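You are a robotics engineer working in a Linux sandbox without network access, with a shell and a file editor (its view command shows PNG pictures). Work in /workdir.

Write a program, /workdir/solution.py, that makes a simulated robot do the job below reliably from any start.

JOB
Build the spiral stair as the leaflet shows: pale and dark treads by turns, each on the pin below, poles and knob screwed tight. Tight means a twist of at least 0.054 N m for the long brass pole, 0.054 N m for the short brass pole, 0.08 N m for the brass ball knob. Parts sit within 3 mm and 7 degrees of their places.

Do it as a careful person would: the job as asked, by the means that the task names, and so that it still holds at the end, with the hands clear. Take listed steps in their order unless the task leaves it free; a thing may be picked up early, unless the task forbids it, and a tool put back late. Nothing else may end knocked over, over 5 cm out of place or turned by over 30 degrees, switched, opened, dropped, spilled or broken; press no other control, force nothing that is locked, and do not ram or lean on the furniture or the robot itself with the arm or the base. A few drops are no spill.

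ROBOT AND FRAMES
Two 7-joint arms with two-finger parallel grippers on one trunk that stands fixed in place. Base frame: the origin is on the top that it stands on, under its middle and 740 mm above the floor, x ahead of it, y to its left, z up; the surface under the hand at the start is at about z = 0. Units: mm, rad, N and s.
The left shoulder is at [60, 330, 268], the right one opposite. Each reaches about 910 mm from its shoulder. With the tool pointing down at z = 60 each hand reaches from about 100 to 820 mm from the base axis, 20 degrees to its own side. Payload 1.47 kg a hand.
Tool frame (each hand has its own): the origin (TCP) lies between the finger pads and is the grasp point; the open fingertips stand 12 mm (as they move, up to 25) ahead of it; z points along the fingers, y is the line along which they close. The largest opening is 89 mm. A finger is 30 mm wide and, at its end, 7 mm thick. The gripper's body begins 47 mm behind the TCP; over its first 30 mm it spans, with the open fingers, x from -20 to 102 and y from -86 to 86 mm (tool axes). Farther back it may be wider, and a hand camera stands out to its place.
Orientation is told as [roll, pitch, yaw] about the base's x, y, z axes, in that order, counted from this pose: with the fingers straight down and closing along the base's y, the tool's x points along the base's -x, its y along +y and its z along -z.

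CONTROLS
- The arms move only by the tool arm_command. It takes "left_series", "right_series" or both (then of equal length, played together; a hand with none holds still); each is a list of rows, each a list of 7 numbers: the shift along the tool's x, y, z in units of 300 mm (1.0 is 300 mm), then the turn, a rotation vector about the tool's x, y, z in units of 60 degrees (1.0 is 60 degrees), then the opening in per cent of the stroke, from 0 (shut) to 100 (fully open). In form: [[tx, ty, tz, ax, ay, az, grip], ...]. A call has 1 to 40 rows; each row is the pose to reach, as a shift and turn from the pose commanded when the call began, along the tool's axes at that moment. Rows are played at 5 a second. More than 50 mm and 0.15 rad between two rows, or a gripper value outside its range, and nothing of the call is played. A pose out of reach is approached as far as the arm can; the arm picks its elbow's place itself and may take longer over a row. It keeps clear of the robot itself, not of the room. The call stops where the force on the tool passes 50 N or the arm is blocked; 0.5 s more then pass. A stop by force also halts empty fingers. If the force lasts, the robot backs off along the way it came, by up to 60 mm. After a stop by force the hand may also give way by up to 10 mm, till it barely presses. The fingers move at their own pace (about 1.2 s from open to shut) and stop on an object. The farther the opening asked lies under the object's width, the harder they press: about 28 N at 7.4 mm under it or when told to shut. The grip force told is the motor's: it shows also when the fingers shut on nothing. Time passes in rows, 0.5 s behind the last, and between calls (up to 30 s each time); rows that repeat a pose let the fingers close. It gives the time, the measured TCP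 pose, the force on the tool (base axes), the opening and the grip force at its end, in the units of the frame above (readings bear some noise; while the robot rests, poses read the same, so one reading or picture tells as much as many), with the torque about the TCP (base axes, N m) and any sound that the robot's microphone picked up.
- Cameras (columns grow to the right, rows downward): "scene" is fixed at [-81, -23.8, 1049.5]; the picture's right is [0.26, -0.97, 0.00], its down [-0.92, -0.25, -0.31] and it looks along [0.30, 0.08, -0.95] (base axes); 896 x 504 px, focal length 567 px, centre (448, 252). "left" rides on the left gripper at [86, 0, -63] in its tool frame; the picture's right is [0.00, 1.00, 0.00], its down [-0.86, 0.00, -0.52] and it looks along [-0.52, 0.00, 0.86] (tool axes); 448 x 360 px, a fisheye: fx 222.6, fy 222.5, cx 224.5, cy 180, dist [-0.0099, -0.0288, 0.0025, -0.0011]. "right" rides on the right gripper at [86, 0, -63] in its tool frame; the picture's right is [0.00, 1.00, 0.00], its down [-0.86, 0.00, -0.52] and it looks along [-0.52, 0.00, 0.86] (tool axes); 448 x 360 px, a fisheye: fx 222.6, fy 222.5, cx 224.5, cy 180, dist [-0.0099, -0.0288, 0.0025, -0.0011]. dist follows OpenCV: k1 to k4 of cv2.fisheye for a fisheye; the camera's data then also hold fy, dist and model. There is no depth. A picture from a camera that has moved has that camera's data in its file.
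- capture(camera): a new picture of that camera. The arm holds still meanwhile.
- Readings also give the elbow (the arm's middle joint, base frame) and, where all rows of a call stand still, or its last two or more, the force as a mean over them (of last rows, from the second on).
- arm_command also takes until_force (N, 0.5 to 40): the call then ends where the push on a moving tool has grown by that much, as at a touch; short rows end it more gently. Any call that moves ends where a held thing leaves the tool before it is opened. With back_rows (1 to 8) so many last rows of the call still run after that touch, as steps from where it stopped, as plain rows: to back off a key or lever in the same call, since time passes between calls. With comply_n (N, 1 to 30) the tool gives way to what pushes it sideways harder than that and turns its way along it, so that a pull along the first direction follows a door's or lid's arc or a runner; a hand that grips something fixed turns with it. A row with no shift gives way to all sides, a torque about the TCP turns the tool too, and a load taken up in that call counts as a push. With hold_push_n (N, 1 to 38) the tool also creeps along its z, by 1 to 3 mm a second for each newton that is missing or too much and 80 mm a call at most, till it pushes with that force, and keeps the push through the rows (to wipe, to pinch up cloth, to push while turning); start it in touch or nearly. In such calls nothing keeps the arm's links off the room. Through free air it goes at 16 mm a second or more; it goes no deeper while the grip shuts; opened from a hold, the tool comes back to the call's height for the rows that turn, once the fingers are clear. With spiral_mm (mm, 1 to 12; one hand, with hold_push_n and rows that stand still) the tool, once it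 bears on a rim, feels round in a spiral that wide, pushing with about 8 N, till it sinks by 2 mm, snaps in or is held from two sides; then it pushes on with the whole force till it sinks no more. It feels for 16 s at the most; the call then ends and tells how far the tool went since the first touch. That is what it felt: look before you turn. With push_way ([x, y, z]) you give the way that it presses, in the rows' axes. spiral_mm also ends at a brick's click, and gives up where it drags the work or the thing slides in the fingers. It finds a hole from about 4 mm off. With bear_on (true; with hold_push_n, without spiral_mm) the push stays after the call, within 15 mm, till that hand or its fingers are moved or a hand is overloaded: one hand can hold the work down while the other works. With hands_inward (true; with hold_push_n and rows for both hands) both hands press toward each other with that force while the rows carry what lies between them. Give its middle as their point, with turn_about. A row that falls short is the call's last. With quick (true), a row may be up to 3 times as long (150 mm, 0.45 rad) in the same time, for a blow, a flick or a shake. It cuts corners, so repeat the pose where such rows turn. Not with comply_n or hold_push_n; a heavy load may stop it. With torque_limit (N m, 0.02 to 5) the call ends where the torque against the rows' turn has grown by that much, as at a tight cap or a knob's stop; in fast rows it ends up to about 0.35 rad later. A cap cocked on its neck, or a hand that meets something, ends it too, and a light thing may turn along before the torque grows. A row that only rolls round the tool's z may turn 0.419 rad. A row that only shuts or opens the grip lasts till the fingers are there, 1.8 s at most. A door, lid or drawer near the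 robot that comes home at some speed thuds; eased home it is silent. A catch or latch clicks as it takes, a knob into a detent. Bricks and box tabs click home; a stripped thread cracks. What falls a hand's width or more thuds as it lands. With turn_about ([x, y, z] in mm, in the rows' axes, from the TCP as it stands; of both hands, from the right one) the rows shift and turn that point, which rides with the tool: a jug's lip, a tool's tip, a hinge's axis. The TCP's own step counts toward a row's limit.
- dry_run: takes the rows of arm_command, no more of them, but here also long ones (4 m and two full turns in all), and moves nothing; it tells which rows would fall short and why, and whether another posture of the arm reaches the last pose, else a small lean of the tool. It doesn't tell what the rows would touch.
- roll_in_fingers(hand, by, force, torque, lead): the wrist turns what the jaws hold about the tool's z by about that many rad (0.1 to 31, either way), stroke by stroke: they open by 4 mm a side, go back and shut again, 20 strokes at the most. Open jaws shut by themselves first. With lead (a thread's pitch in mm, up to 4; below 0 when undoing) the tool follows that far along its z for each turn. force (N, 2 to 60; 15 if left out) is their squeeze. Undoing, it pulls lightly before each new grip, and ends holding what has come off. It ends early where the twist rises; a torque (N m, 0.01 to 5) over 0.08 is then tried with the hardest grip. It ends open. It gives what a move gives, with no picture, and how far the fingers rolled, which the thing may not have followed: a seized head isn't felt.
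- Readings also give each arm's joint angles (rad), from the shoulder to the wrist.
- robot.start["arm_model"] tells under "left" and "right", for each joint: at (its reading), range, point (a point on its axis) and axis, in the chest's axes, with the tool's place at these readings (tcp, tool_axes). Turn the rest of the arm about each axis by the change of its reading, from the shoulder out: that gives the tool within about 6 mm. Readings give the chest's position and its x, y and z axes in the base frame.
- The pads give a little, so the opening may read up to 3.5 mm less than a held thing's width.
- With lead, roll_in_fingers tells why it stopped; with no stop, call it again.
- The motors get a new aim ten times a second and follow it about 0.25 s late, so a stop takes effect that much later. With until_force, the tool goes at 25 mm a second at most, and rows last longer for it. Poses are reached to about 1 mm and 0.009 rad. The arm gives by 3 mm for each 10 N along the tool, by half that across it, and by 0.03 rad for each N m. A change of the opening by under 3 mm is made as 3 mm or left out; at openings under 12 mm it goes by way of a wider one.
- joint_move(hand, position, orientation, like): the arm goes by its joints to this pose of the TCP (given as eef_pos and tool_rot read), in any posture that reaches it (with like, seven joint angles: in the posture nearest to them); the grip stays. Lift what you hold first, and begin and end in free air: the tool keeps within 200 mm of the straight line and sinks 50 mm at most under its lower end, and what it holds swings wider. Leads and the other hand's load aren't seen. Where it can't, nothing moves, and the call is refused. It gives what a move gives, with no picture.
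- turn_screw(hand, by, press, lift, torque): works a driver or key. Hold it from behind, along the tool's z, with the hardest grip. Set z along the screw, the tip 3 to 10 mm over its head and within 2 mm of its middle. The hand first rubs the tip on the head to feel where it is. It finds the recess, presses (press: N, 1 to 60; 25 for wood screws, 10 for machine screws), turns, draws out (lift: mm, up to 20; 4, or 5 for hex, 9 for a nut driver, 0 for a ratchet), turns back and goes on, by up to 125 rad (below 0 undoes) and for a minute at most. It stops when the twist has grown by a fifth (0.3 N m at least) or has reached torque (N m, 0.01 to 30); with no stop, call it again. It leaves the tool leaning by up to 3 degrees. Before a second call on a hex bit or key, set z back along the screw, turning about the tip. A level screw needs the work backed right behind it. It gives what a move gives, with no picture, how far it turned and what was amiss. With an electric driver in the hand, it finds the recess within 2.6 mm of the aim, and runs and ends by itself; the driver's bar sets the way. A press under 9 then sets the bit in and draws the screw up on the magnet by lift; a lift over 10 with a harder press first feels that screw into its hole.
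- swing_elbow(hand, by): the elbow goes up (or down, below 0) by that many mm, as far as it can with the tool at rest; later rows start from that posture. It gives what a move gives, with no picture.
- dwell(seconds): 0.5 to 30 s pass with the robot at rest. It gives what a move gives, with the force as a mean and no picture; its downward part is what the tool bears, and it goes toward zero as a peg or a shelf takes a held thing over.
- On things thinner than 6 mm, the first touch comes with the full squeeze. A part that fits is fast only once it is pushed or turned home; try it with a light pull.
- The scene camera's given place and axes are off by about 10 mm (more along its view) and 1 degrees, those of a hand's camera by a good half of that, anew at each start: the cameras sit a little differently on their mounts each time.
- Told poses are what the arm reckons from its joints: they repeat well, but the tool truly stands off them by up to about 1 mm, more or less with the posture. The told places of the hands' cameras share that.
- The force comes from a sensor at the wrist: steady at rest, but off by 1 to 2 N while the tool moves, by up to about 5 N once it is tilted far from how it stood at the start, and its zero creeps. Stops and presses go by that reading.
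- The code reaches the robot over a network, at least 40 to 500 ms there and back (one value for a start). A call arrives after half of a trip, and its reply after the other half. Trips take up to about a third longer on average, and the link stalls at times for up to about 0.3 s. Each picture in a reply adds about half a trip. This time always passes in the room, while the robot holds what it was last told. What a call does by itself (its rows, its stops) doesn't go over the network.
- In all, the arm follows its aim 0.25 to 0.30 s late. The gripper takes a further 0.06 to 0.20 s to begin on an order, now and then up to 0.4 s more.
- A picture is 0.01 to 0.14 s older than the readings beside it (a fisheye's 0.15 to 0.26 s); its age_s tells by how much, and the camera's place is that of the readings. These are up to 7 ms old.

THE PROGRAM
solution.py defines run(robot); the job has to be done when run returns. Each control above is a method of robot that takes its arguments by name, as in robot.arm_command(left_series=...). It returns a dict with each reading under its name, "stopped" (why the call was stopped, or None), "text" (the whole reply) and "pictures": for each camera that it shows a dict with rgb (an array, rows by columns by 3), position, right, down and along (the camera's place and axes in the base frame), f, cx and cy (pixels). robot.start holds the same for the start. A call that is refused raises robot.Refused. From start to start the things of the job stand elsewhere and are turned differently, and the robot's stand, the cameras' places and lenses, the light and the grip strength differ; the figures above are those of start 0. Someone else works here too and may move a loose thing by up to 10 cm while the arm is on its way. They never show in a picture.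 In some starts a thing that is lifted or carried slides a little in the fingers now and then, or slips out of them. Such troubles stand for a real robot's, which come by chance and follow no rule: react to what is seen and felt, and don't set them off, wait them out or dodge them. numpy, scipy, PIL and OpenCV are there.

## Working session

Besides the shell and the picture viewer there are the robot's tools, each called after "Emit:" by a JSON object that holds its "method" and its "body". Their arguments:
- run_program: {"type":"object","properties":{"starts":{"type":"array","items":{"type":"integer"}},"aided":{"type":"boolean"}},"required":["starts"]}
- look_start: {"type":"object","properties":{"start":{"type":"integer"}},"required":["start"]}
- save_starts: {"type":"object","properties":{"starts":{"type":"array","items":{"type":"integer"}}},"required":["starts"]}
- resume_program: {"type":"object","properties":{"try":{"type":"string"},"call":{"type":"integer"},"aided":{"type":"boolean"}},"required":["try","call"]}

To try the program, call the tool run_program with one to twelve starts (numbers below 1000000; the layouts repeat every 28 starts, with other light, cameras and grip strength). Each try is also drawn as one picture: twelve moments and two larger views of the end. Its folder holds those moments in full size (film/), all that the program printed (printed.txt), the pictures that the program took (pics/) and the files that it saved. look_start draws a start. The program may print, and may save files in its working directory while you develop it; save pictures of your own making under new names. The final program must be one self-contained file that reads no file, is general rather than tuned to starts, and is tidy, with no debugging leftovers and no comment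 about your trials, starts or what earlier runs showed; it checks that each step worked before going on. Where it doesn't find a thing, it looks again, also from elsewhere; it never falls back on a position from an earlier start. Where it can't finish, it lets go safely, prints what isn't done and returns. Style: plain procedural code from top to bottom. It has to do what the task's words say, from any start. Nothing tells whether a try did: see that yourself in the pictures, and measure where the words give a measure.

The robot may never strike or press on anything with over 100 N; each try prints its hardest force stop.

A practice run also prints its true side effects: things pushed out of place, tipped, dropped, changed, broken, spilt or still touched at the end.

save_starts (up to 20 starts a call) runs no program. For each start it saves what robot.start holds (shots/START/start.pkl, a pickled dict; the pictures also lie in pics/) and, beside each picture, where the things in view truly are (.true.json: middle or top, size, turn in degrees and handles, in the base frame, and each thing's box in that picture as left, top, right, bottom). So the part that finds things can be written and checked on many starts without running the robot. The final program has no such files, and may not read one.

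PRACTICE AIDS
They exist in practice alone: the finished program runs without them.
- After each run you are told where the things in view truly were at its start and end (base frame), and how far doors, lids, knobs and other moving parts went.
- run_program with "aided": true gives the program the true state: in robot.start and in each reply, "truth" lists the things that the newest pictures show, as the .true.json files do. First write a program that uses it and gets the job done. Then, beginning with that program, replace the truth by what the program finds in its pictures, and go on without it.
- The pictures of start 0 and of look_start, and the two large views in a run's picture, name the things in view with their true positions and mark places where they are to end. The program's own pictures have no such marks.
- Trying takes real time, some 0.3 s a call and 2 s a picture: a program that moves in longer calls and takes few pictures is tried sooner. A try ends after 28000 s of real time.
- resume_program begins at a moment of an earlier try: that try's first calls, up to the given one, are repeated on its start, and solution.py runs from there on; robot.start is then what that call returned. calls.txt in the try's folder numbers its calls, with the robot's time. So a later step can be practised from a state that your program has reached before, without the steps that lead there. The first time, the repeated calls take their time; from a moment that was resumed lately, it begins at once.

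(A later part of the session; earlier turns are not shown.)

Emit:
{"method": "run_program", "body": {"starts": [134,141,145,146,147,148,149,150,151,152,153,154], "aided": true}}

```text
start 134: the program ran to its end; ended at 1581 s after 606 calls; force stops 0; side effects: none; picture: runs/042_start134/film.png
truly, at the start (base frame, mm): pale maple tread middle [256.0, -322.0, 42.0], turned -15.0 degrees; dark walnut tread middle [256.0, 78.0, 42.0], turned -15.0 degrees; pale maple tread middle [361.0, -222.0, 42.0], turned -15.0 degrees; dark walnut tread middle [472.0, 191.0, 42.0], turned 84.0 degrees; pale maple tread middle [466.0, 78.0, 42.0], turned -15.0 degrees; dark walnut tread middle [179.0, -222.0, 39.0], turned -78.0 degrees; pale maple tread middle [256.0, 178.0, 42.0], turned -15.0 degrees; dark walnut tread middle [406.0, -325.0, 42.0], turned -102.0 degrees; pale maple tread middle [469.0, -147.0, 42.0], turned -41.0 degrees; dark walnut tread middle [389.0, 174.0, 42.0], turned -103.0 degrees; pale maple tread middle [361.0, 78.0, 42.0], turned -15.0 degrees; railed landing middle [281.0, -423.0, 45.0], turned -169.0 degrees; long brass pole middle [438.0, 265.0, 74.0], turned 90.0 degrees; short brass pole middle [382.0, 265.0, 58.0], turned 90.0 degrees; brass ball knob middle [273.0, 246.0, 21.0], turned 147.0 degrees; slate plinth middle [325.0, -80.0, 29.0], turned -90.0 degrees
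truly, at the end (base frame, mm): pale maple tread middle [322.0, -48.0, 240.0], turned 64.0 degrees; dark walnut tread middle [292.0, -80.0, 88.0], turned 151.0 degrees; pale maple tread middle [296.0, -64.0, 71.0], turned 120.0 degrees; dark walnut tread middle [341.0, -107.0, 156.0], turned -87.0 degrees; pale maple tread middle [352.0, -95.0, 172.0], turned -57.0 degrees; dark walnut tread middle [356.0, -79.0, 189.0], turned -27.0 degrees; pale maple tread middle [351.0, -63.0, 206.0], turned 3.0 degrees; dark walnut tread middle [308.0, -108.0, 122.0], turned -148.0 degrees; pale maple tread middle [296.0, -96.0, 105.0], turned -178.0 degrees; dark walnut tread middle [338.0, -51.0, 223.0], turned 33.0 degrees; pale maple tread middle [325.0, -112.0, 139.0], turned -117.0 degrees; railed landing middle [293.0, -53.0, 259.0], turned 94.0 degrees; short brass pole middle [323.0, -80.0, 206.0], turned 91.0 degrees; brass ball knob middle [323.0, -80.0, 261.0], turned 172.0 degrees; teal t-shirt middle [304.0, 445.0, 34.0], its own corners (two of the hem, then the upper outer ends) [[373.0, 445.0, 2.0], [316.0, 445.0, 1.0], [275.0, 539.0, 1.0], [363.0, 363.0, 5.0]], the middle of its top edge [213.0, 450.0, 2.0], 21% lying open; yellow duster middle [384.0, -595.0, 16.0], its own corners [[398.0, -623.0, 1.0], [309.0, -589.0, 1.0], [391.0, -646.0, 21.0], [520.0, -630.0, 1.0]], 28% lying open
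END calls 606 real 1573 left 0

start 141: the program ran to its end; ended at 1405 s after 599 calls; force stops 0; side effects: none; picture: runs/042_start141/film.png
truly, at the start (base frame, mm): pale maple tread middle [256.0, -372.0, 42.0], turned -15.0 degrees; dark walnut tread middle [256.0, 28.0, 42.0], turned -15.0 degrees; pale maple tread middle [361.0, -272.0, 42.0], turned -15.0 degrees; dark walnut tread middle [506.0, 182.0, 42.0], turned 158.0 degrees; pale maple tread middle [470.0, -31.0, 42.0], turned 101.0 degrees; dark walnut tread middle [173.0, -218.0, 35.0], turned 60.0 degrees; pale maple tread middle [256.0, 128.0, 42.0], turned -15.0 degrees; dark walnut tread middle [361.0, -372.0, 42.0], turned -15.0 degrees; pale maple tread middle [472.0, -181.0, 42.0], turned -73.0 degrees; dark walnut tread middle [361.0, 128.0, 42.0], turned -15.0 degrees; pale maple tread middle [361.0, 28.0, 42.0], turned -15.0 degrees; railed landing middle [492.0, -449.0, 45.0], turned -73.0 degrees; long brass pole middle [438.0, 215.0, 74.0], turned 90.0 degrees; short brass pole middle [382.0, 215.0, 58.0], turned 90.0 degrees; brass ball knob middle [316.0, 234.0, 21.0], turned 175.0 degrees; slate plinth middle [325.0, -130.0, 29.0], turned -90.0 degrees
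truly, at the end (base frame, mm): pale maple tread middle [323.0, -97.0, 240.0], turned 62.0 degrees; dark walnut tread middle [292.0, -129.0, 88.0], turned 150.0 degrees; pale maple tread middle [351.0, -113.0, 206.0], turned 2.0 degrees; dark walnut tread middle [308.0, -157.0, 122.0], turned -148.0 degrees; pale maple tread middle [296.0, -113.0, 71.0], turned 120.0 degrees; dark walnut tread middle [340.0, -157.0, 156.0], turned -88.0 degrees; pale maple tread middle [352.0, -145.0, 172.0], turned -58.0 degrees; dark walnut tread middle [339.0, -101.0, 223.0], turned 32.0 degrees; pale maple tread middle [296.0, -145.0, 105.0], turned -179.0 degrees; dark walnut tread middle [356.0, -129.0, 189.0], turned -28.0 degrees; pale maple tread middle [324.0, -161.0, 139.0], turned -118.0 degrees; railed landing middle [294.0, -102.0, 259.0], turned 92.0 degrees; short brass pole middle [324.0, -130.0, 206.0], turned 91.0 degrees; brass ball knob middle [324.0, -130.0, 261.0], turned 170.0 degrees; teal t-shirt middle [303.0, 395.0, 34.0], its own corners (two of the hem, then the upper outer ends) [[372.0, 395.0, 2.0], [316.0, 395.0, 1.0], [275.0, 489.0, 1.0], [362.0, 313.0, 5.0]], the middle of its top edge [212.0, 400.0, 2.0], 21% lying open; yellow duster middle [384.0, -645.0, 16.0], its own corners [[398.0, -672.0, 1.0], [309.0, -639.0, 1.0], [392.0, -696.0, 21.0], [520.0, -680.0, 1.0]], 28% lying open
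END calls 599 real 1395 left 0

start 145: the program ran to its end; ended at 1765 s after 656 calls; force stops 0; side effects: none; picture: runs/042_start145/film.png
truly, at the start (base frame, mm): pale maple tread middle [256.0, -422.0, 42.0], turned -15.0 degrees; dark walnut tread middle [256.0, -22.0, 42.0], turned -15.0 degrees; pale maple tread middle [361.0, -322.0, 42.0], turned -15.0 degrees; dark walnut tread middle [517.0, 99.0, 42.0], turned 141.0 degrees; pale maple tread middle [480.0, -23.0, 42.0], turned -64.0 degrees; dark walnut tread middle [173.0, -314.0, 38.0], turned -59.0 degrees; pale maple tread middle [256.0, 78.0, 42.0], turned -15.0 degrees; dark walnut tread middle [361.0, -422.0, 42.0], turned -15.0 degrees; pale maple tread middle [466.0, -322.0, 42.0], turned -15.0 degrees; dark walnut tread middle [361.0, 78.0, 42.0], turned -15.0 degrees; pale maple tread middle [361.0, -22.0, 42.0], turned -15.0 degrees; railed landing middle [480.0, -465.0, 45.0], turned -47.0 degrees; long brass pole middle [438.0, 165.0, 74.0], turned 90.0 degrees; short brass pole middle [382.0, 165.0, 58.0], turned 90.0 degrees; brass ball knob middle [316.0, 183.0, 21.0], turned 176.0 degrees; slate plinth middle [325.0, -180.0, 29.0], turned -90.0 degrees
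truly, at the end (base frame, mm): pale maple tread middle [323.0, -147.0, 240.0], turned 63.0 degrees; dark walnut tread middle [292.0, -179.0, 88.0], turned 150.0 degrees; pale maple tread middle [352.0, -194.0, 172.0], turned -58.0 degrees; dark walnut tread middle [339.0, -151.0, 223.0], turned 32.0 degrees; pale maple tread middle [325.0, -211.0, 139.0], turned -118.0 degrees; dark walnut tread middle [341.0, -206.0, 156.0], turned -88.0 degrees; pale maple tread middle [296.0, -163.0, 71.0], turned 120.0 degrees; dark walnut tread middle [356.0, -178.0, 189.0], turned -28.0 degrees; pale maple tread middle [352.0, -163.0, 206.0], turned 2.0 degrees; dark walnut tread middle [308.0, -207.0, 122.0], turned -148.0 degrees; pale maple tread middle [296.0, -195.0, 105.0], turned -179.0 degrees; railed landing middle [294.0, -151.0, 259.0], turned 93.0 degrees; short brass pole middle [324.0, -179.0, 206.0], turned 76.0 degrees; brass ball knob middle [324.0, -179.0, 261.0], turned 170.0 degrees; teal t-shirt middle [303.0, 345.0, 34.0], its own corners (two of the hem, then the upper outer ends) [[372.0, 345.0, 2.0], [316.0, 345.0, 1.0], [275.0, 439.0, 1.0], [362.0, 263.0, 5.0]], the middle of its top edge [212.0, 350.0, 2.0], 21% lying open; yellow duster middle [384.0, -695.0, 16.0], its own corners [[398.0, -722.0, 1.0], [309.0, -689.0, 1.0], [392.0, -746.0, 21.0], [520.0, -730.0, 1.0]], 28% lying open
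END calls 656 real 1728 left 0

start 146: the program ran to its end; ended at 1357 s after 590 calls; force stops 0; side effects: none; picture: runs/042_start146/film.png
truly, at the start (base frame, mm): pale maple tread middle [155.0, -214.0, 32.0], turned 83.0 degrees; dark walnut tread middle [256.0, 178.0, 42.0], turned -15.0 degrees; pale maple tread middle [361.0, -122.0, 42.0], turned -15.0 degrees; dark walnut tread middle [482.0, 283.0, 42.0], turned 174.0 degrees; pale maple tread middle [491.0, 70.0, 42.0], turned 93.0 degrees; dark walnut tread middle [174.0, -65.0, 38.0], turned 175.0 degrees; pale maple tread middle [256.0, 278.0, 42.0], turned -15.0 degrees; dark walnut tread middle [326.0, -229.0, 42.0], turned -59.0 degrees; pale maple tread middle [470.0, -62.0, 42.0], turned 42.0 degrees; dark walnut tread middle [361.0, 278.0, 42.0], turned -15.0 degrees; pale maple tread middle [362.0, 167.0, 42.0], turned -3.0 degrees; railed landing middle [440.0, -252.0, 45.0], turned -175.0 degrees; long brass pole middle [438.0, 365.0, 74.0], turned 90.0 degrees; short brass pole middle [382.0, 365.0, 58.0], turned 90.0 degrees; brass ball knob middle [274.0, 352.0, 21.0], turned -123.0 degrees; stair leaflet middle [639.0, 20.0, 133.0], turned -90.0 degrees
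truly, at the end (base frame, mm): pale maple tread middle [324.0, 53.0, 240.0], turned 63.0 degrees; dark walnut tread middle [310.0, -7.0, 122.0], turned -148.0 degrees; pale maple tread middle [298.0, 37.0, 71.0], turned 120.0 degrees; dark walnut tread middle [340.0, 49.0, 223.0], turned 33.0 degrees; pale maple tread middle [353.0, 5.0, 172.0], turned -58.0 degrees; dark walnut tread middle [293.0, 20.0, 88.0], turned 150.0 degrees; pale maple tread middle [353.0, 37.0, 206.0], turned 2.0 degrees; dark walnut tread middle [342.0, -7.0, 156.0], turned -88.0 degrees; pale maple tread middle [298.0, 5.0, 105.0], turned -179.0 degrees; dark walnut tread middle [357.0, 21.0, 189.0], turned -28.0 degrees; pale maple tread middle [326.0, -11.0, 139.0], turned -118.0 degrees; railed landing middle [295.0, 48.0, 259.0], turned 93.0 degrees; short brass pole middle [325.0, 20.0, 206.0], turned 48.0 degrees; brass ball knob middle [325.0, 21.0, 261.0], turned -170.0 degrees; teal t-shirt middle [304.0, 545.0, 34.0], its own corners (two of the hem, then the upper outer ends) [[373.0, 545.0, 2.0], [316.0, 545.0, 1.0], [275.0, 639.0, 1.0], [363.0, 463.0, 5.0]], the middle of its top edge [213.0, 550.0, 2.0], 21% lying open; yellow duster middle [384.0, -495.0, 16.0], its own corners [[398.0, -523.0, 1.0], [309.0, -489.0, 1.0], [391.0, -546.0, 21.0], [520.0, -530.0, 1.0]], 28% lying open
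END calls 590 real 1417 left 0

start 147: the program ran to its end; ended at 1650 s after 659 calls; force stops 0; side effects: none; picture: runs/042_start147/film.png
truly, at the start (base frame, mm): pale maple tread middle [231.0, -290.0, 42.0], turned 107.0 degrees; dark walnut tread middle [256.0, 128.0, 42.0], turned -15.0 degrees; pale maple tread middle [361.0, -172.0, 42.0], turned -15.0 degrees; dark walnut tread middle [487.0, 251.0, 42.0], turned -95.0 degrees; pale maple tread middle [465.0, 57.0, 42.0], turned 13.0 degrees; dark walnut tread middle [156.0, -108.0, 32.0], turned 69.0 degrees; pale maple tread middle [249.0, 256.0, 42.0], turned 67.0 degrees; dark walnut tread middle [361.0, -272.0, 42.0], turned -15.0 degrees; pale maple tread middle [466.0, -172.0, 42.0], turned -15.0 degrees; dark walnut tread middle [389.0, 266.0, 42.0], turned -179.0 degrees; pale maple tread middle [361.0, 128.0, 42.0], turned -15.0 degrees; railed landing middle [474.0, -274.0, 45.0], turned -35.0 degrees; long brass pole middle [438.0, 315.0, 74.0], turned 90.0 degrees; short brass pole middle [382.0, 315.0, 58.0], turned 90.0 degrees; brass ball knob middle [272.0, 343.0, 21.0], turned -53.0 degrees; stair leaflet middle [639.0, -30.0, 133.0], turned -90.0 degrees
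truly, at the end (base frame, mm): pale maple tread middle [323.0, 3.0, 240.0], turned 63.0 degrees; dark walnut tread middle [292.0, -30.0, 88.0], turned 151.0 degrees; pale maple tread middle [296.0, -14.0, 71.0], turned 120.0 degrees; dark walnut tread middle [308.0, -58.0, 122.0], turned -148.0 degrees; pale maple tread middle [296.0, -46.0, 105.0], turned -178.0 degrees; dark walnut tread middle [340.0, -57.0, 156.0], turned -87.0 degrees; pale maple tread middle [351.0, -13.0, 206.0], turned 3.0 degrees; dark walnut tread middle [356.0, -29.0, 189.0], turned -27.0 degrees; pale maple tread middle [352.0, -45.0, 172.0], turned -57.0 degrees; dark walnut tread middle [339.0, -1.0, 223.0], turned 33.0 degrees; pale maple tread middle [324.0, -61.0, 139.0], turned -117.0 degrees; railed landing middle [293.0, -3.0, 259.0], turned 93.0 degrees; short brass pole middle [323.0, -30.0, 206.0], turned 83.0 degrees; brass ball knob middle [323.0, -30.0, 261.0], turned -178.0 degrees; teal t-shirt middle [304.0, 495.0, 34.0], its own corners (two of the hem, then the upper outer ends) [[373.0, 495.0, 2.0], [316.0, 495.0, 1.0], [275.0, 589.0, 1.0], [363.0, 413.0, 5.0]], the middle of its top edge [213.0, 500.0, 2.0], 21% lying open; yellow duster middle [384.0, -545.0, 16.0], its own corners [[398.0, -573.0, 1.0], [309.0, -539.0, 1.0], [391.0, -596.0, 21.0], [520.0, -580.0, 1.0]], 28% lying open
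END calls 659 real 1570 left 0

start 148: the program ran to its end; ended at 1529 s after 619 calls; force stops 0; side effects: none; picture: runs/042_start148/film.png
truly, at the start (base frame, mm): pale maple tread middle [179.0, -322.0, 38.0], turned 93.0 degrees; dark walnut tread middle [278.0, 77.0, 42.0], turned 99.0 degrees; pale maple tread middle [363.0, -220.0, 42.0], turned 113.0 degrees; dark walnut tread middle [525.0, 230.0, 42.0], turned 45.0 degrees; pale maple tread middle [455.0, 79.0, 42.0], turned 173.0 degrees; dark walnut tread middle [206.0, -217.0, 42.0], turned 35.0 degrees; pale maple tread middle [256.0, 178.0, 42.0], turned -15.0 degrees; dark walnut tread middle [317.0, -316.0, 42.0], turned 11.0 degrees; pale maple tread middle [466.0, -222.0, 42.0], turned -15.0 degrees; dark walnut tread middle [388.0, 170.0, 42.0], turned -88.0 degrees; pale maple tread middle [360.0, 76.0, 42.0], turned -89.0 degrees; railed landing middle [474.0, -324.0, 45.0], turned -35.0 degrees; long brass pole middle [438.0, 265.0, 74.0], turned 90.0 degrees; short brass pole middle [382.0, 265.0, 58.0], turned 90.0 degrees; brass ball knob middle [265.0, 248.0, 21.0], turned -108.0 degrees; stair leaflet middle [645.0, -89.0, 133.0], turned -89.0 degrees
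truly, at the end (base frame, mm): pale maple tread middle [324.0, -47.0, 240.0], turned 62.0 degrees; dark walnut tread middle [309.0, -108.0, 122.0], turned -149.0 degrees; pale maple tread middle [297.0, -96.0, 105.0], turned -179.0 degrees; dark walnut tread middle [293.0, -80.0, 88.0], turned 150.0 degrees; pale maple tread middle [353.0, -95.0, 172.0], turned -58.0 degrees; dark walnut tread middle [341.0, -107.0, 156.0], turned -88.0 degrees; pale maple tread middle [352.0, -64.0, 206.0], turned 2.0 degrees; dark walnut tread middle [340.0, -51.0, 223.0], turned 32.0 degrees; pale maple tread middle [297.0, -64.0, 71.0], turned 120.0 degrees; dark walnut tread middle [357.0, -79.0, 189.0], turned -28.0 degrees; pale maple tread middle [325.0, -112.0, 139.0], turned -118.0 degrees; railed landing middle [295.0, -52.0, 259.0], turned 92.0 degrees; short brass pole middle [324.0, -80.0, 206.0], turned 68.0 degrees; brass ball knob middle [324.0, -80.0, 261.0], turned 163.0 degrees; teal t-shirt middle [304.0, 445.0, 34.0], its own corners (two of the hem, then the upper outer ends) [[373.0, 445.0, 2.0], [316.0, 445.0, 1.0], [275.0, 539.0, 1.0], [363.0, 363.0, 5.0]], the middle of its top edge [213.0, 450.0, 2.0], 21% lying open; yellow duster middle [384.0, -595.0, 16.0], its own corners [[398.0, -623.0, 1.0], [309.0, -589.0, 1.0], [391.0, -646.0, 21.0], [520.0, -630.0, 1.0]], 28% lying open
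END calls 619 real 1468 left 0

start 149: the program ran to its end; ended at 1745 s after 757 calls; force stops 0; side effects: none; picture: runs/042_start149/film.png
truly, at the start (base frame, mm): pale maple tread middle [254.0, -353.0, 42.0], turned -174.0 degrees; dark walnut tread middle [153.0, 18.0, 32.0], turned 53.0 degrees; pale maple tread middle [361.0, -222.0, 42.0], turned -15.0 degrees; dark walnut tread middle [466.0, 178.0, 42.0], turned -15.0 degrees; pale maple tread middle [479.0, -31.0, 42.0], turned 81.0 degrees; dark walnut tread middle [156.0, -186.0, 32.0], turned 55.0 degrees; pale maple tread middle [256.0, 178.0, 42.0], turned -15.0 degrees; dark walnut tread middle [361.0, -322.0, 42.0], turned -15.0 degrees; pale maple tread middle [458.0, -166.0, 42.0], turned 101.0 degrees; dark walnut tread middle [361.0, 178.0, 42.0], turned -15.0 degrees; pale maple tread middle [361.0, 78.0, 42.0], turned -15.0 degrees; railed landing middle [474.0, -323.0, 45.0], turned -35.0 degrees; long brass pole middle [438.0, 265.0, 74.0], turned 90.0 degrees; short brass pole middle [382.0, 265.0, 58.0], turned 90.0 degrees; brass ball knob middle [269.0, 260.0, 21.0], turned -8.0 degrees; slate plinth middle [325.0, -80.0, 29.0], turned -90.0 degrees
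truly, at the end (base frame, mm): pale maple tread middle [352.0, -63.0, 206.0], turned 2.0 degrees; dark walnut tread middle [293.0, -79.0, 88.0], turned 151.0 degrees; pale maple tread middle [297.0, -95.0, 105.0], turned -179.0 degrees; dark walnut tread middle [356.0, -79.0, 189.0], turned -28.0 degrees; pale maple tread middle [325.0, -111.0, 139.0], turned -118.0 degrees; dark walnut tread middle [309.0, -107.0, 122.0], turned -148.0 degrees; pale maple tread middle [324.0, -47.0, 240.0], turned 63.0 degrees; dark walnut tread middle [340.0, -51.0, 223.0], turned 33.0 degrees; pale maple tread middle [353.0, -94.0, 172.0], turned -58.0 degrees; dark walnut tread middle [341.0, -106.0, 156.0], turned -88.0 degrees; pale maple tread middle [297.0, -63.0, 71.0], turned 120.0 degrees; railed landing middle [294.0, -52.0, 259.0], turned 93.0 degrees; short brass pole middle [324.0, -79.0, 206.0], turned 23.0 degrees; brass ball knob middle [324.0, -79.0, 261.0], turned 173.0 degrees; teal t-shirt middle [303.0, 445.0, 34.0], its own corners (two of the hem, then the upper outer ends) [[372.0, 445.0, 2.0], [316.0, 445.0, 1.0], [275.0, 539.0, 1.0], [362.0, 363.0, 5.0]], the middle of its top edge [212.0, 450.0, 2.0], 21% lying open; yellow duster middle [384.0, -595.0, 16.0], its own corners [[398.0, -622.0, 1.0], [309.0, -589.0, 1.0], [392.0, -646.0, 21.0], [520.0, -630.0, 1.0]], 28% lying open
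END calls 757 real 1725 left 0

start 150: the program ran to its end; ended at 1422 s after 606 calls; force stops 0; side effects: none; picture: runs/042_start150/film.png
truly, at the start (base frame, mm): pale maple tread middle [256.0, -222.0, 42.0], turned -15.0 degrees; dark walnut tread middle [256.0, 178.0, 42.0], turned -15.0 degrees; pale maple tread middle [361.0, -122.0, 42.0], turned -15.0 degrees; dark walnut tread middle [466.0, 278.0, 42.0], turned -15.0 degrees; pale maple tread middle [466.0, 178.0, 42.0], turned -15.0 degrees; dark walnut tread middle [213.0, -124.0, 42.0], turned 23.0 degrees; pale maple tread middle [267.0, 273.0, 42.0], turned 92.0 degrees; dark walnut tread middle [361.0, -222.0, 42.0], turned -15.0 degrees; pale maple tread middle [477.0, -51.0, 42.0], turned 59.0 degrees; dark walnut tread middle [361.0, 278.0, 42.0], turned -15.0 degrees; pale maple tread middle [361.0, 178.0, 42.0], turned -15.0 degrees; railed landing middle [468.0, -208.0, 45.0], turned -90.0 degrees; long brass pole middle [438.0, 365.0, 74.0], turned 90.0 degrees; short brass pole middle [382.0, 365.0, 58.0], turned 90.0 degrees; brass ball knob middle [313.0, 382.0, 21.0], turned -113.0 degrees; stair leaflet middle [643.0, -55.0, 133.0], turned -90.0 degrees
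truly, at the end (base frame, mm): pale maple tread middle [324.0, 53.0, 240.0], turned 62.0 degrees; dark walnut tread middle [293.0, 20.0, 88.0], turned 150.0 degrees; pale maple tread middle [297.0, 36.0, 71.0], turned 120.0 degrees; dark walnut tread middle [340.0, 49.0, 223.0], turned 32.0 degrees; pale maple tread middle [353.0, 5.0, 172.0], turned -58.0 degrees; dark walnut tread middle [309.0, -7.0, 122.0], turned -148.0 degrees; pale maple tread middle [352.0, 37.0, 206.0], turned 2.0 degrees; dark walnut tread middle [341.0, -7.0, 156.0], turned -88.0 degrees; pale maple tread middle [325.0, -11.0, 139.0], turned -118.0 degrees; dark walnut tread middle [357.0, 21.0, 189.0], turned -28.0 degrees; pale maple tread middle [297.0, 4.0, 105.0], turned -179.0 degrees; railed landing middle [294.0, 48.0, 259.0], turned 93.0 degrees; short brass pole middle [324.0, 20.0, 206.0], turned 67.0 degrees; brass ball knob middle [324.0, 20.0, 261.0], turned 171.0 degrees; teal t-shirt middle [304.0, 545.0, 34.0], its own corners (two of the hem, then the upper outer ends) [[373.0, 545.0, 2.0], [316.0, 545.0, 1.0], [275.0, 639.0, 1.0], [363.0, 463.0, 5.0]], the middle of its top edge [213.0, 550.0, 2.0], 21% lying open; yellow duster middle [384.0, -495.0, 16.0], its own corners [[398.0, -523.0, 1.0], [309.0, -489.0, 1.0], [391.0, -546.0, 21.0], [520.0, -530.0, 1.0]], 28% lying open
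END calls 606 real 1510 left 0

start 151: the program ran to its end; ended at 1755 s after 660 calls; force stops 0; side effects: none; picture: runs/042_start151/film.png
truly, at the start (base frame, mm): pale maple tread middle [196.0, -281.0, 42.0], turned -42.0 degrees; dark walnut tread middle [206.0, 128.0, 42.0], turned -15.0 degrees; pale maple tread middle [311.0, -172.0, 42.0], turned -15.0 degrees; dark walnut tread middle [416.0, 228.0, 42.0], turned -15.0 degrees; pale maple tread middle [421.0, 5.0, 42.0], turned 129.0 degrees; dark walnut tread middle [107.0, -168.0, 32.0], turned -13.0 degrees; pale maple tread middle [206.0, 228.0, 42.0], turned -15.0 degrees; dark walnut tread middle [311.0, -272.0, 42.0], turned -15.0 degrees; pale maple tread middle [412.0, -160.0, 42.0], turned 97.0 degrees; dark walnut tread middle [311.0, 228.0, 42.0], turned -15.0 degrees; pale maple tread middle [353.0, 112.0, 42.0], turned 30.0 degrees; railed landing middle [394.0, -384.0, 45.0], turned 140.0 degrees; long brass pole middle [388.0, 315.0, 74.0], turned 90.0 degrees; short brass pole middle [332.0, 315.0, 58.0], turned 90.0 degrees; brass ball knob middle [274.0, 313.0, 21.0], turned 23.0 degrees; stair leaflet middle [594.0, -25.0, 133.0], turned -90.0 degrees
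truly, at the end (base frame, mm): pale maple tread middle [273.0, 3.0, 240.0], turned 64.0 degrees; dark walnut tread middle [243.0, -30.0, 88.0], turned 151.0 degrees; pale maple tread middle [247.0, -13.0, 71.0], turned 120.0 degrees; dark walnut tread middle [307.0, -29.0, 189.0], turned -27.0 degrees; pale maple tread middle [303.0, -45.0, 172.0], turned -57.0 degrees; dark walnut tread middle [259.0, -57.0, 122.0], turned -148.0 degrees; pale maple tread middle [302.0, -12.0, 206.0], turned 3.0 degrees; dark walnut tread middle [290.0, -1.0, 223.0], turned 33.0 degrees; pale maple tread middle [247.0, -46.0, 105.0], turned -179.0 degrees; dark walnut tread middle [291.0, -57.0, 156.0], turned -88.0 degrees; pale maple tread middle [276.0, -61.0, 139.0], turned -118.0 degrees; railed landing middle [244.0, -2.0, 259.0], turned 94.0 degrees; short brass pole middle [275.0, -29.0, 206.0], turned 75.0 degrees; brass ball knob middle [274.0, -29.0, 261.0], turned 161.0 degrees; teal t-shirt middle [254.0, 495.0, 34.0], its own corners (two of the hem, then the upper outer ends) [[323.0, 495.0, 2.0], [266.0, 495.0, 1.0], [225.0, 589.0, 1.0], [313.0, 413.0, 5.0]], the middle of its top edge [163.0, 500.0, 2.0], 21% lying open; yellow duster middle [334.0, -545.0, 16.0], its own corners [[348.0, -573.0, 1.0], [259.0, -539.0, 1.0], [341.0, -596.0, 21.0], [470.0, -580.0, 1.0]], 28% lying open
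END calls 660 real 1676 left 0

start 152: the program ran to its end; ended at 1607 s after 689 calls; force stops 0; side effects: none; picture: runs/042_start152/film.png
truly, at the start (base frame, mm): pale maple tread middle [227.0, -333.0, 42.0], turned 23.0 degrees; dark walnut tread middle [256.0, 78.0, 42.0], turned -15.0 degrees; pale maple tread middle [361.0, -222.0, 42.0], turned -15.0 degrees; dark walnut tread middle [466.0, 178.0, 42.0], turned -15.0 degrees; pale maple tread middle [472.0, 2.0, 42.0], turned 146.0 degrees; dark walnut tread middle [252.0, -217.0, 42.0], turned -165.0 degrees; pale maple tread middle [256.0, 178.0, 42.0], turned -15.0 degrees; dark walnut tread middle [361.0, -322.0, 42.0], turned -15.0 degrees; pale maple tread middle [465.0, -132.0, 42.0], turned -122.0 degrees; dark walnut tread middle [361.0, 178.0, 42.0], turned -15.0 degrees; pale maple tread middle [361.0, 78.0, 42.0], turned -15.0 degrees; railed landing middle [471.0, -381.0, 45.0], turned 158.0 degrees; long brass pole middle [438.0, 265.0, 74.0], turned 90.0 degrees; short brass pole middle [382.0, 265.0, 58.0], turned 90.0 degrees; brass ball knob middle [342.0, 251.0, 21.0], turned 111.0 degrees; stair leaflet middle [633.0, -52.0, 133.0], turned -90.0 degrees
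truly, at the end (base frame, mm): pale maple tread middle [324.0, -47.0, 240.0], turned 62.0 degrees; dark walnut tread middle [292.0, -79.0, 88.0], turned 150.0 degrees; pale maple tread middle [297.0, -95.0, 105.0], turned -179.0 degrees; dark walnut tread middle [340.0, -51.0, 223.0], turned 32.0 degrees; pale maple tread middle [352.0, -63.0, 206.0], turned 2.0 degrees; dark walnut tread middle [309.0, -107.0, 122.0], turned -148.0 degrees; pale maple tread middle [352.0, -95.0, 172.0], turned -58.0 degrees; dark walnut tread middle [341.0, -107.0, 156.0], turned -88.0 degrees; pale maple tread middle [297.0, -63.0, 71.0], turned 120.0 degrees; dark walnut tread middle [356.0, -79.0, 189.0], turned -28.0 degrees; pale maple tread middle [325.0, -111.0, 139.0], turned -118.0 degrees; railed landing middle [294.0, -52.0, 259.0], turned 92.0 degrees; short brass pole middle [324.0, -79.0, 206.0], turned 69.0 degrees; brass ball knob middle [324.0, -79.0, 261.0], turned 135.0 degrees; teal t-shirt middle [304.0, 445.0, 34.0], its own corners (two of the hem, then the upper outer ends) [[373.0, 445.0, 2.0], [316.0, 445.0, 1.0], [275.0, 539.0, 1.0], [363.0, 363.0, 5.0]], the middle of its top edge [213.0, 450.0, 2.0], 21% lying open; yellow duster middle [384.0, -595.0, 16.0], its own corners [[398.0, -623.0, 1.0], [309.0, -589.0, 1.0], [391.0, -646.0, 21.0], [520.0, -630.0, 1.0]], 28% lying open
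END calls 689 real 1625 left 0

start 153: the program ran to its end; ended at 1785 s after 789 calls; force stops 0; side effects: none; picture: runs/042_start153/film.png
truly, at the start (base frame, mm): pale maple tread middle [180.0, -282.0, 42.0], turned -135.0 degrees; dark walnut tread middle [117.0, 54.0, 37.0], turned -79.0 degrees; pale maple tread middle [311.0, -172.0, 42.0], turned -15.0 degrees; dark walnut tread middle [416.0, 228.0, 42.0], turned -15.0 degrees; pale maple tread middle [419.0, 115.0, 42.0], turned 99.0 degrees; dark walnut tread middle [114.0, -132.0, 38.0], turned -45.0 degrees; pale maple tread middle [224.0, 166.0, 42.0], turned -88.0 degrees; dark walnut tread middle [311.0, -272.0, 42.0], turned -15.0 degrees; pale maple tread middle [416.0, -172.0, 42.0], turned -15.0 degrees; dark walnut tread middle [311.0, 228.0, 42.0], turned -15.0 degrees; pale maple tread middle [311.0, 128.0, 42.0], turned -15.0 degrees; railed landing middle [424.0, -273.0, 45.0], turned -35.0 degrees; long brass pole middle [388.0, 315.0, 74.0], turned 90.0 degrees; short brass pole middle [332.0, 315.0, 58.0], turned 90.0 degrees; brass ball knob middle [211.0, 346.0, 21.0], turned -138.0 degrees; stair leaflet middle [589.0, -30.0, 133.0], turned -90.0 degrees
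truly, at the end (base frame, mm): pale maple tread middle [303.0, -45.0, 172.0], turned -57.0 degrees; dark walnut tread middle [292.0, -57.0, 156.0], turned -87.0 degrees; pale maple tread middle [248.0, -14.0, 71.0], turned 120.0 degrees; dark walnut tread middle [260.0, -57.0, 122.0], turned -148.0 degrees; pale maple tread middle [276.0, -61.0, 139.0], turned -118.0 degrees; dark walnut tread middle [307.0, -29.0, 189.0], turned -27.0 degrees; pale maple tread middle [274.0, 3.0, 240.0], turned 64.0 degrees; dark walnut tread middle [290.0, -1.0, 223.0], turned 33.0 degrees; pale maple tread middle [248.0, -46.0, 105.0], turned -179.0 degrees; dark walnut tread middle [243.0, -30.0, 88.0], turned 151.0 degrees; pale maple tread middle [302.0, -13.0, 206.0], turned 3.0 degrees; railed landing middle [245.0, -3.0, 259.0], turned 94.0 degrees; short brass pole middle [275.0, -30.0, 206.0], turned 75.0 degrees; brass ball knob middle [275.0, -30.0, 261.0], turned 172.0 degrees; teal t-shirt middle [253.0, 495.0, 34.0], its own corners (two of the hem, then the upper outer ends) [[322.0, 495.0, 2.0], [266.0, 495.0, 1.0], [225.0, 589.0, 1.0], [312.0, 413.0, 5.0]], the middle of its top edge [162.0, 500.0, 2.0], 21% lying open; yellow duster middle [334.0, -545.0, 16.0], its own corners [[348.0, -572.0, 1.0], [259.0, -539.0, 1.0], [342.0, -596.0, 21.0], [470.0, -580.0, 1.0]], 28% lying open
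END calls 789 real 1725 left 0

start 154: the program ran to its end; ended at 1816 s after 689 calls; force stops 0; side effects: none; picture: runs/042_start154/film.png
truly, at the start (base frame, mm): pale maple tread middle [256.0, -322.0, 42.0], turned -15.0 degrees; dark walnut tread middle [256.0, 78.0, 42.0], turned -15.0 degrees; pale maple tread middle [361.0, -222.0, 42.0], turned -15.0 degrees; dark walnut tread middle [466.0, 178.0, 42.0], turned -15.0 degrees; pale maple tread middle [467.0, 52.0, 42.0], turned -154.0 degrees; dark walnut tread middle [256.0, -222.0, 42.0], turned -15.0 degrees; pale maple tread middle [256.0, 178.0, 42.0], turned -15.0 degrees; dark walnut tread middle [361.0, -322.0, 42.0], turned -15.0 degrees; pale maple tread middle [488.0, -119.0, 42.0], turned -107.0 degrees; dark walnut tread middle [367.0, 162.0, 42.0], turned 0.0 degrees; pale maple tread middle [361.0, 78.0, 42.0], turned -15.0 degrees; railed landing middle [478.0, -334.0, 45.0], turned -2.0 degrees; long brass pole middle [438.0, 265.0, 74.0], turned 90.0 degrees; short brass pole middle [382.0, 265.0, 58.0], turned 90.0 degrees; brass ball knob middle [337.0, 309.0, 21.0], turned 118.0 degrees; stair leaflet middle [646.0, -74.0, 133.0], turned -90.0 degrees
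truly, at the end (base frame, mm): pale maple tread middle [322.0, -46.0, 240.0], turned 64.0 degrees; dark walnut tread middle [292.0, -79.0, 88.0], turned 151.0 degrees; pale maple tread middle [352.0, -94.0, 173.0], turned -57.0 degrees; dark walnut tread middle [341.0, -106.0, 156.0], turned -87.0 degrees; pale maple tread middle [297.0, -63.0, 71.0], turned 120.0 degrees; dark walnut tread middle [356.0, -77.0, 189.0], turned -27.0 degrees; pale maple tread middle [325.0, -111.0, 139.0], turned -118.0 degrees; dark walnut tread middle [339.0, -50.0, 223.0], turned 34.0 degrees; pale maple tread middle [351.0, -61.0, 206.0], turned 3.0 degrees; dark walnut tread middle [309.0, -106.0, 122.0], turned -148.0 degrees; pale maple tread middle [297.0, -95.0, 105.0], turned -179.0 degrees; railed landing middle [293.0, -52.0, 259.0], turned 94.0 degrees; short brass pole middle [324.0, -79.0, 206.0], turned 71.0 degrees; brass ball knob middle [324.0, -79.0, 261.0], turned -161.0 degrees; teal t-shirt middle [303.0, 445.0, 34.0], its own corners (two of the hem, then the upper outer ends) [[372.0, 445.0, 2.0], [316.0, 445.0, 1.0], [275.0, 539.0, 1.0], [362.0, 363.0, 5.0]], the middle of its top edge [212.0, 450.0, 2.0], 21% lying open; yellow duster middle [384.0, -595.0, 16.0], its own corners [[398.0, -622.0, 1.0], [309.0, -589.0, 1.0], [392.0, -646.0, 21.0], [520.0, -630.0, 1.0]], 28% lying open
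END calls 689 real 1780 left 0
```

```bash
cd /workdir; ls runs | tail -15; cat sm.sh
```

```text
040_start143
040_start144
041_start141
042_start134
042_start141
042_start145
042_start146
042_start147
042_start148
042_start149
042_start150
042_start151
042_start152
042_start153
042_start154
#!/bin/bash
# summary of a run: troubles, pin misses, probes
for d in /workdir/runs/$1_start*; do echo "== $(basename $d) $(tail -1 $d/debug.txt)"; grep -v -E "^ |is on$|^calls" $d/debug.txt | cut -c1-110 | uniq -c | sed 's/^ */   /'; done
```

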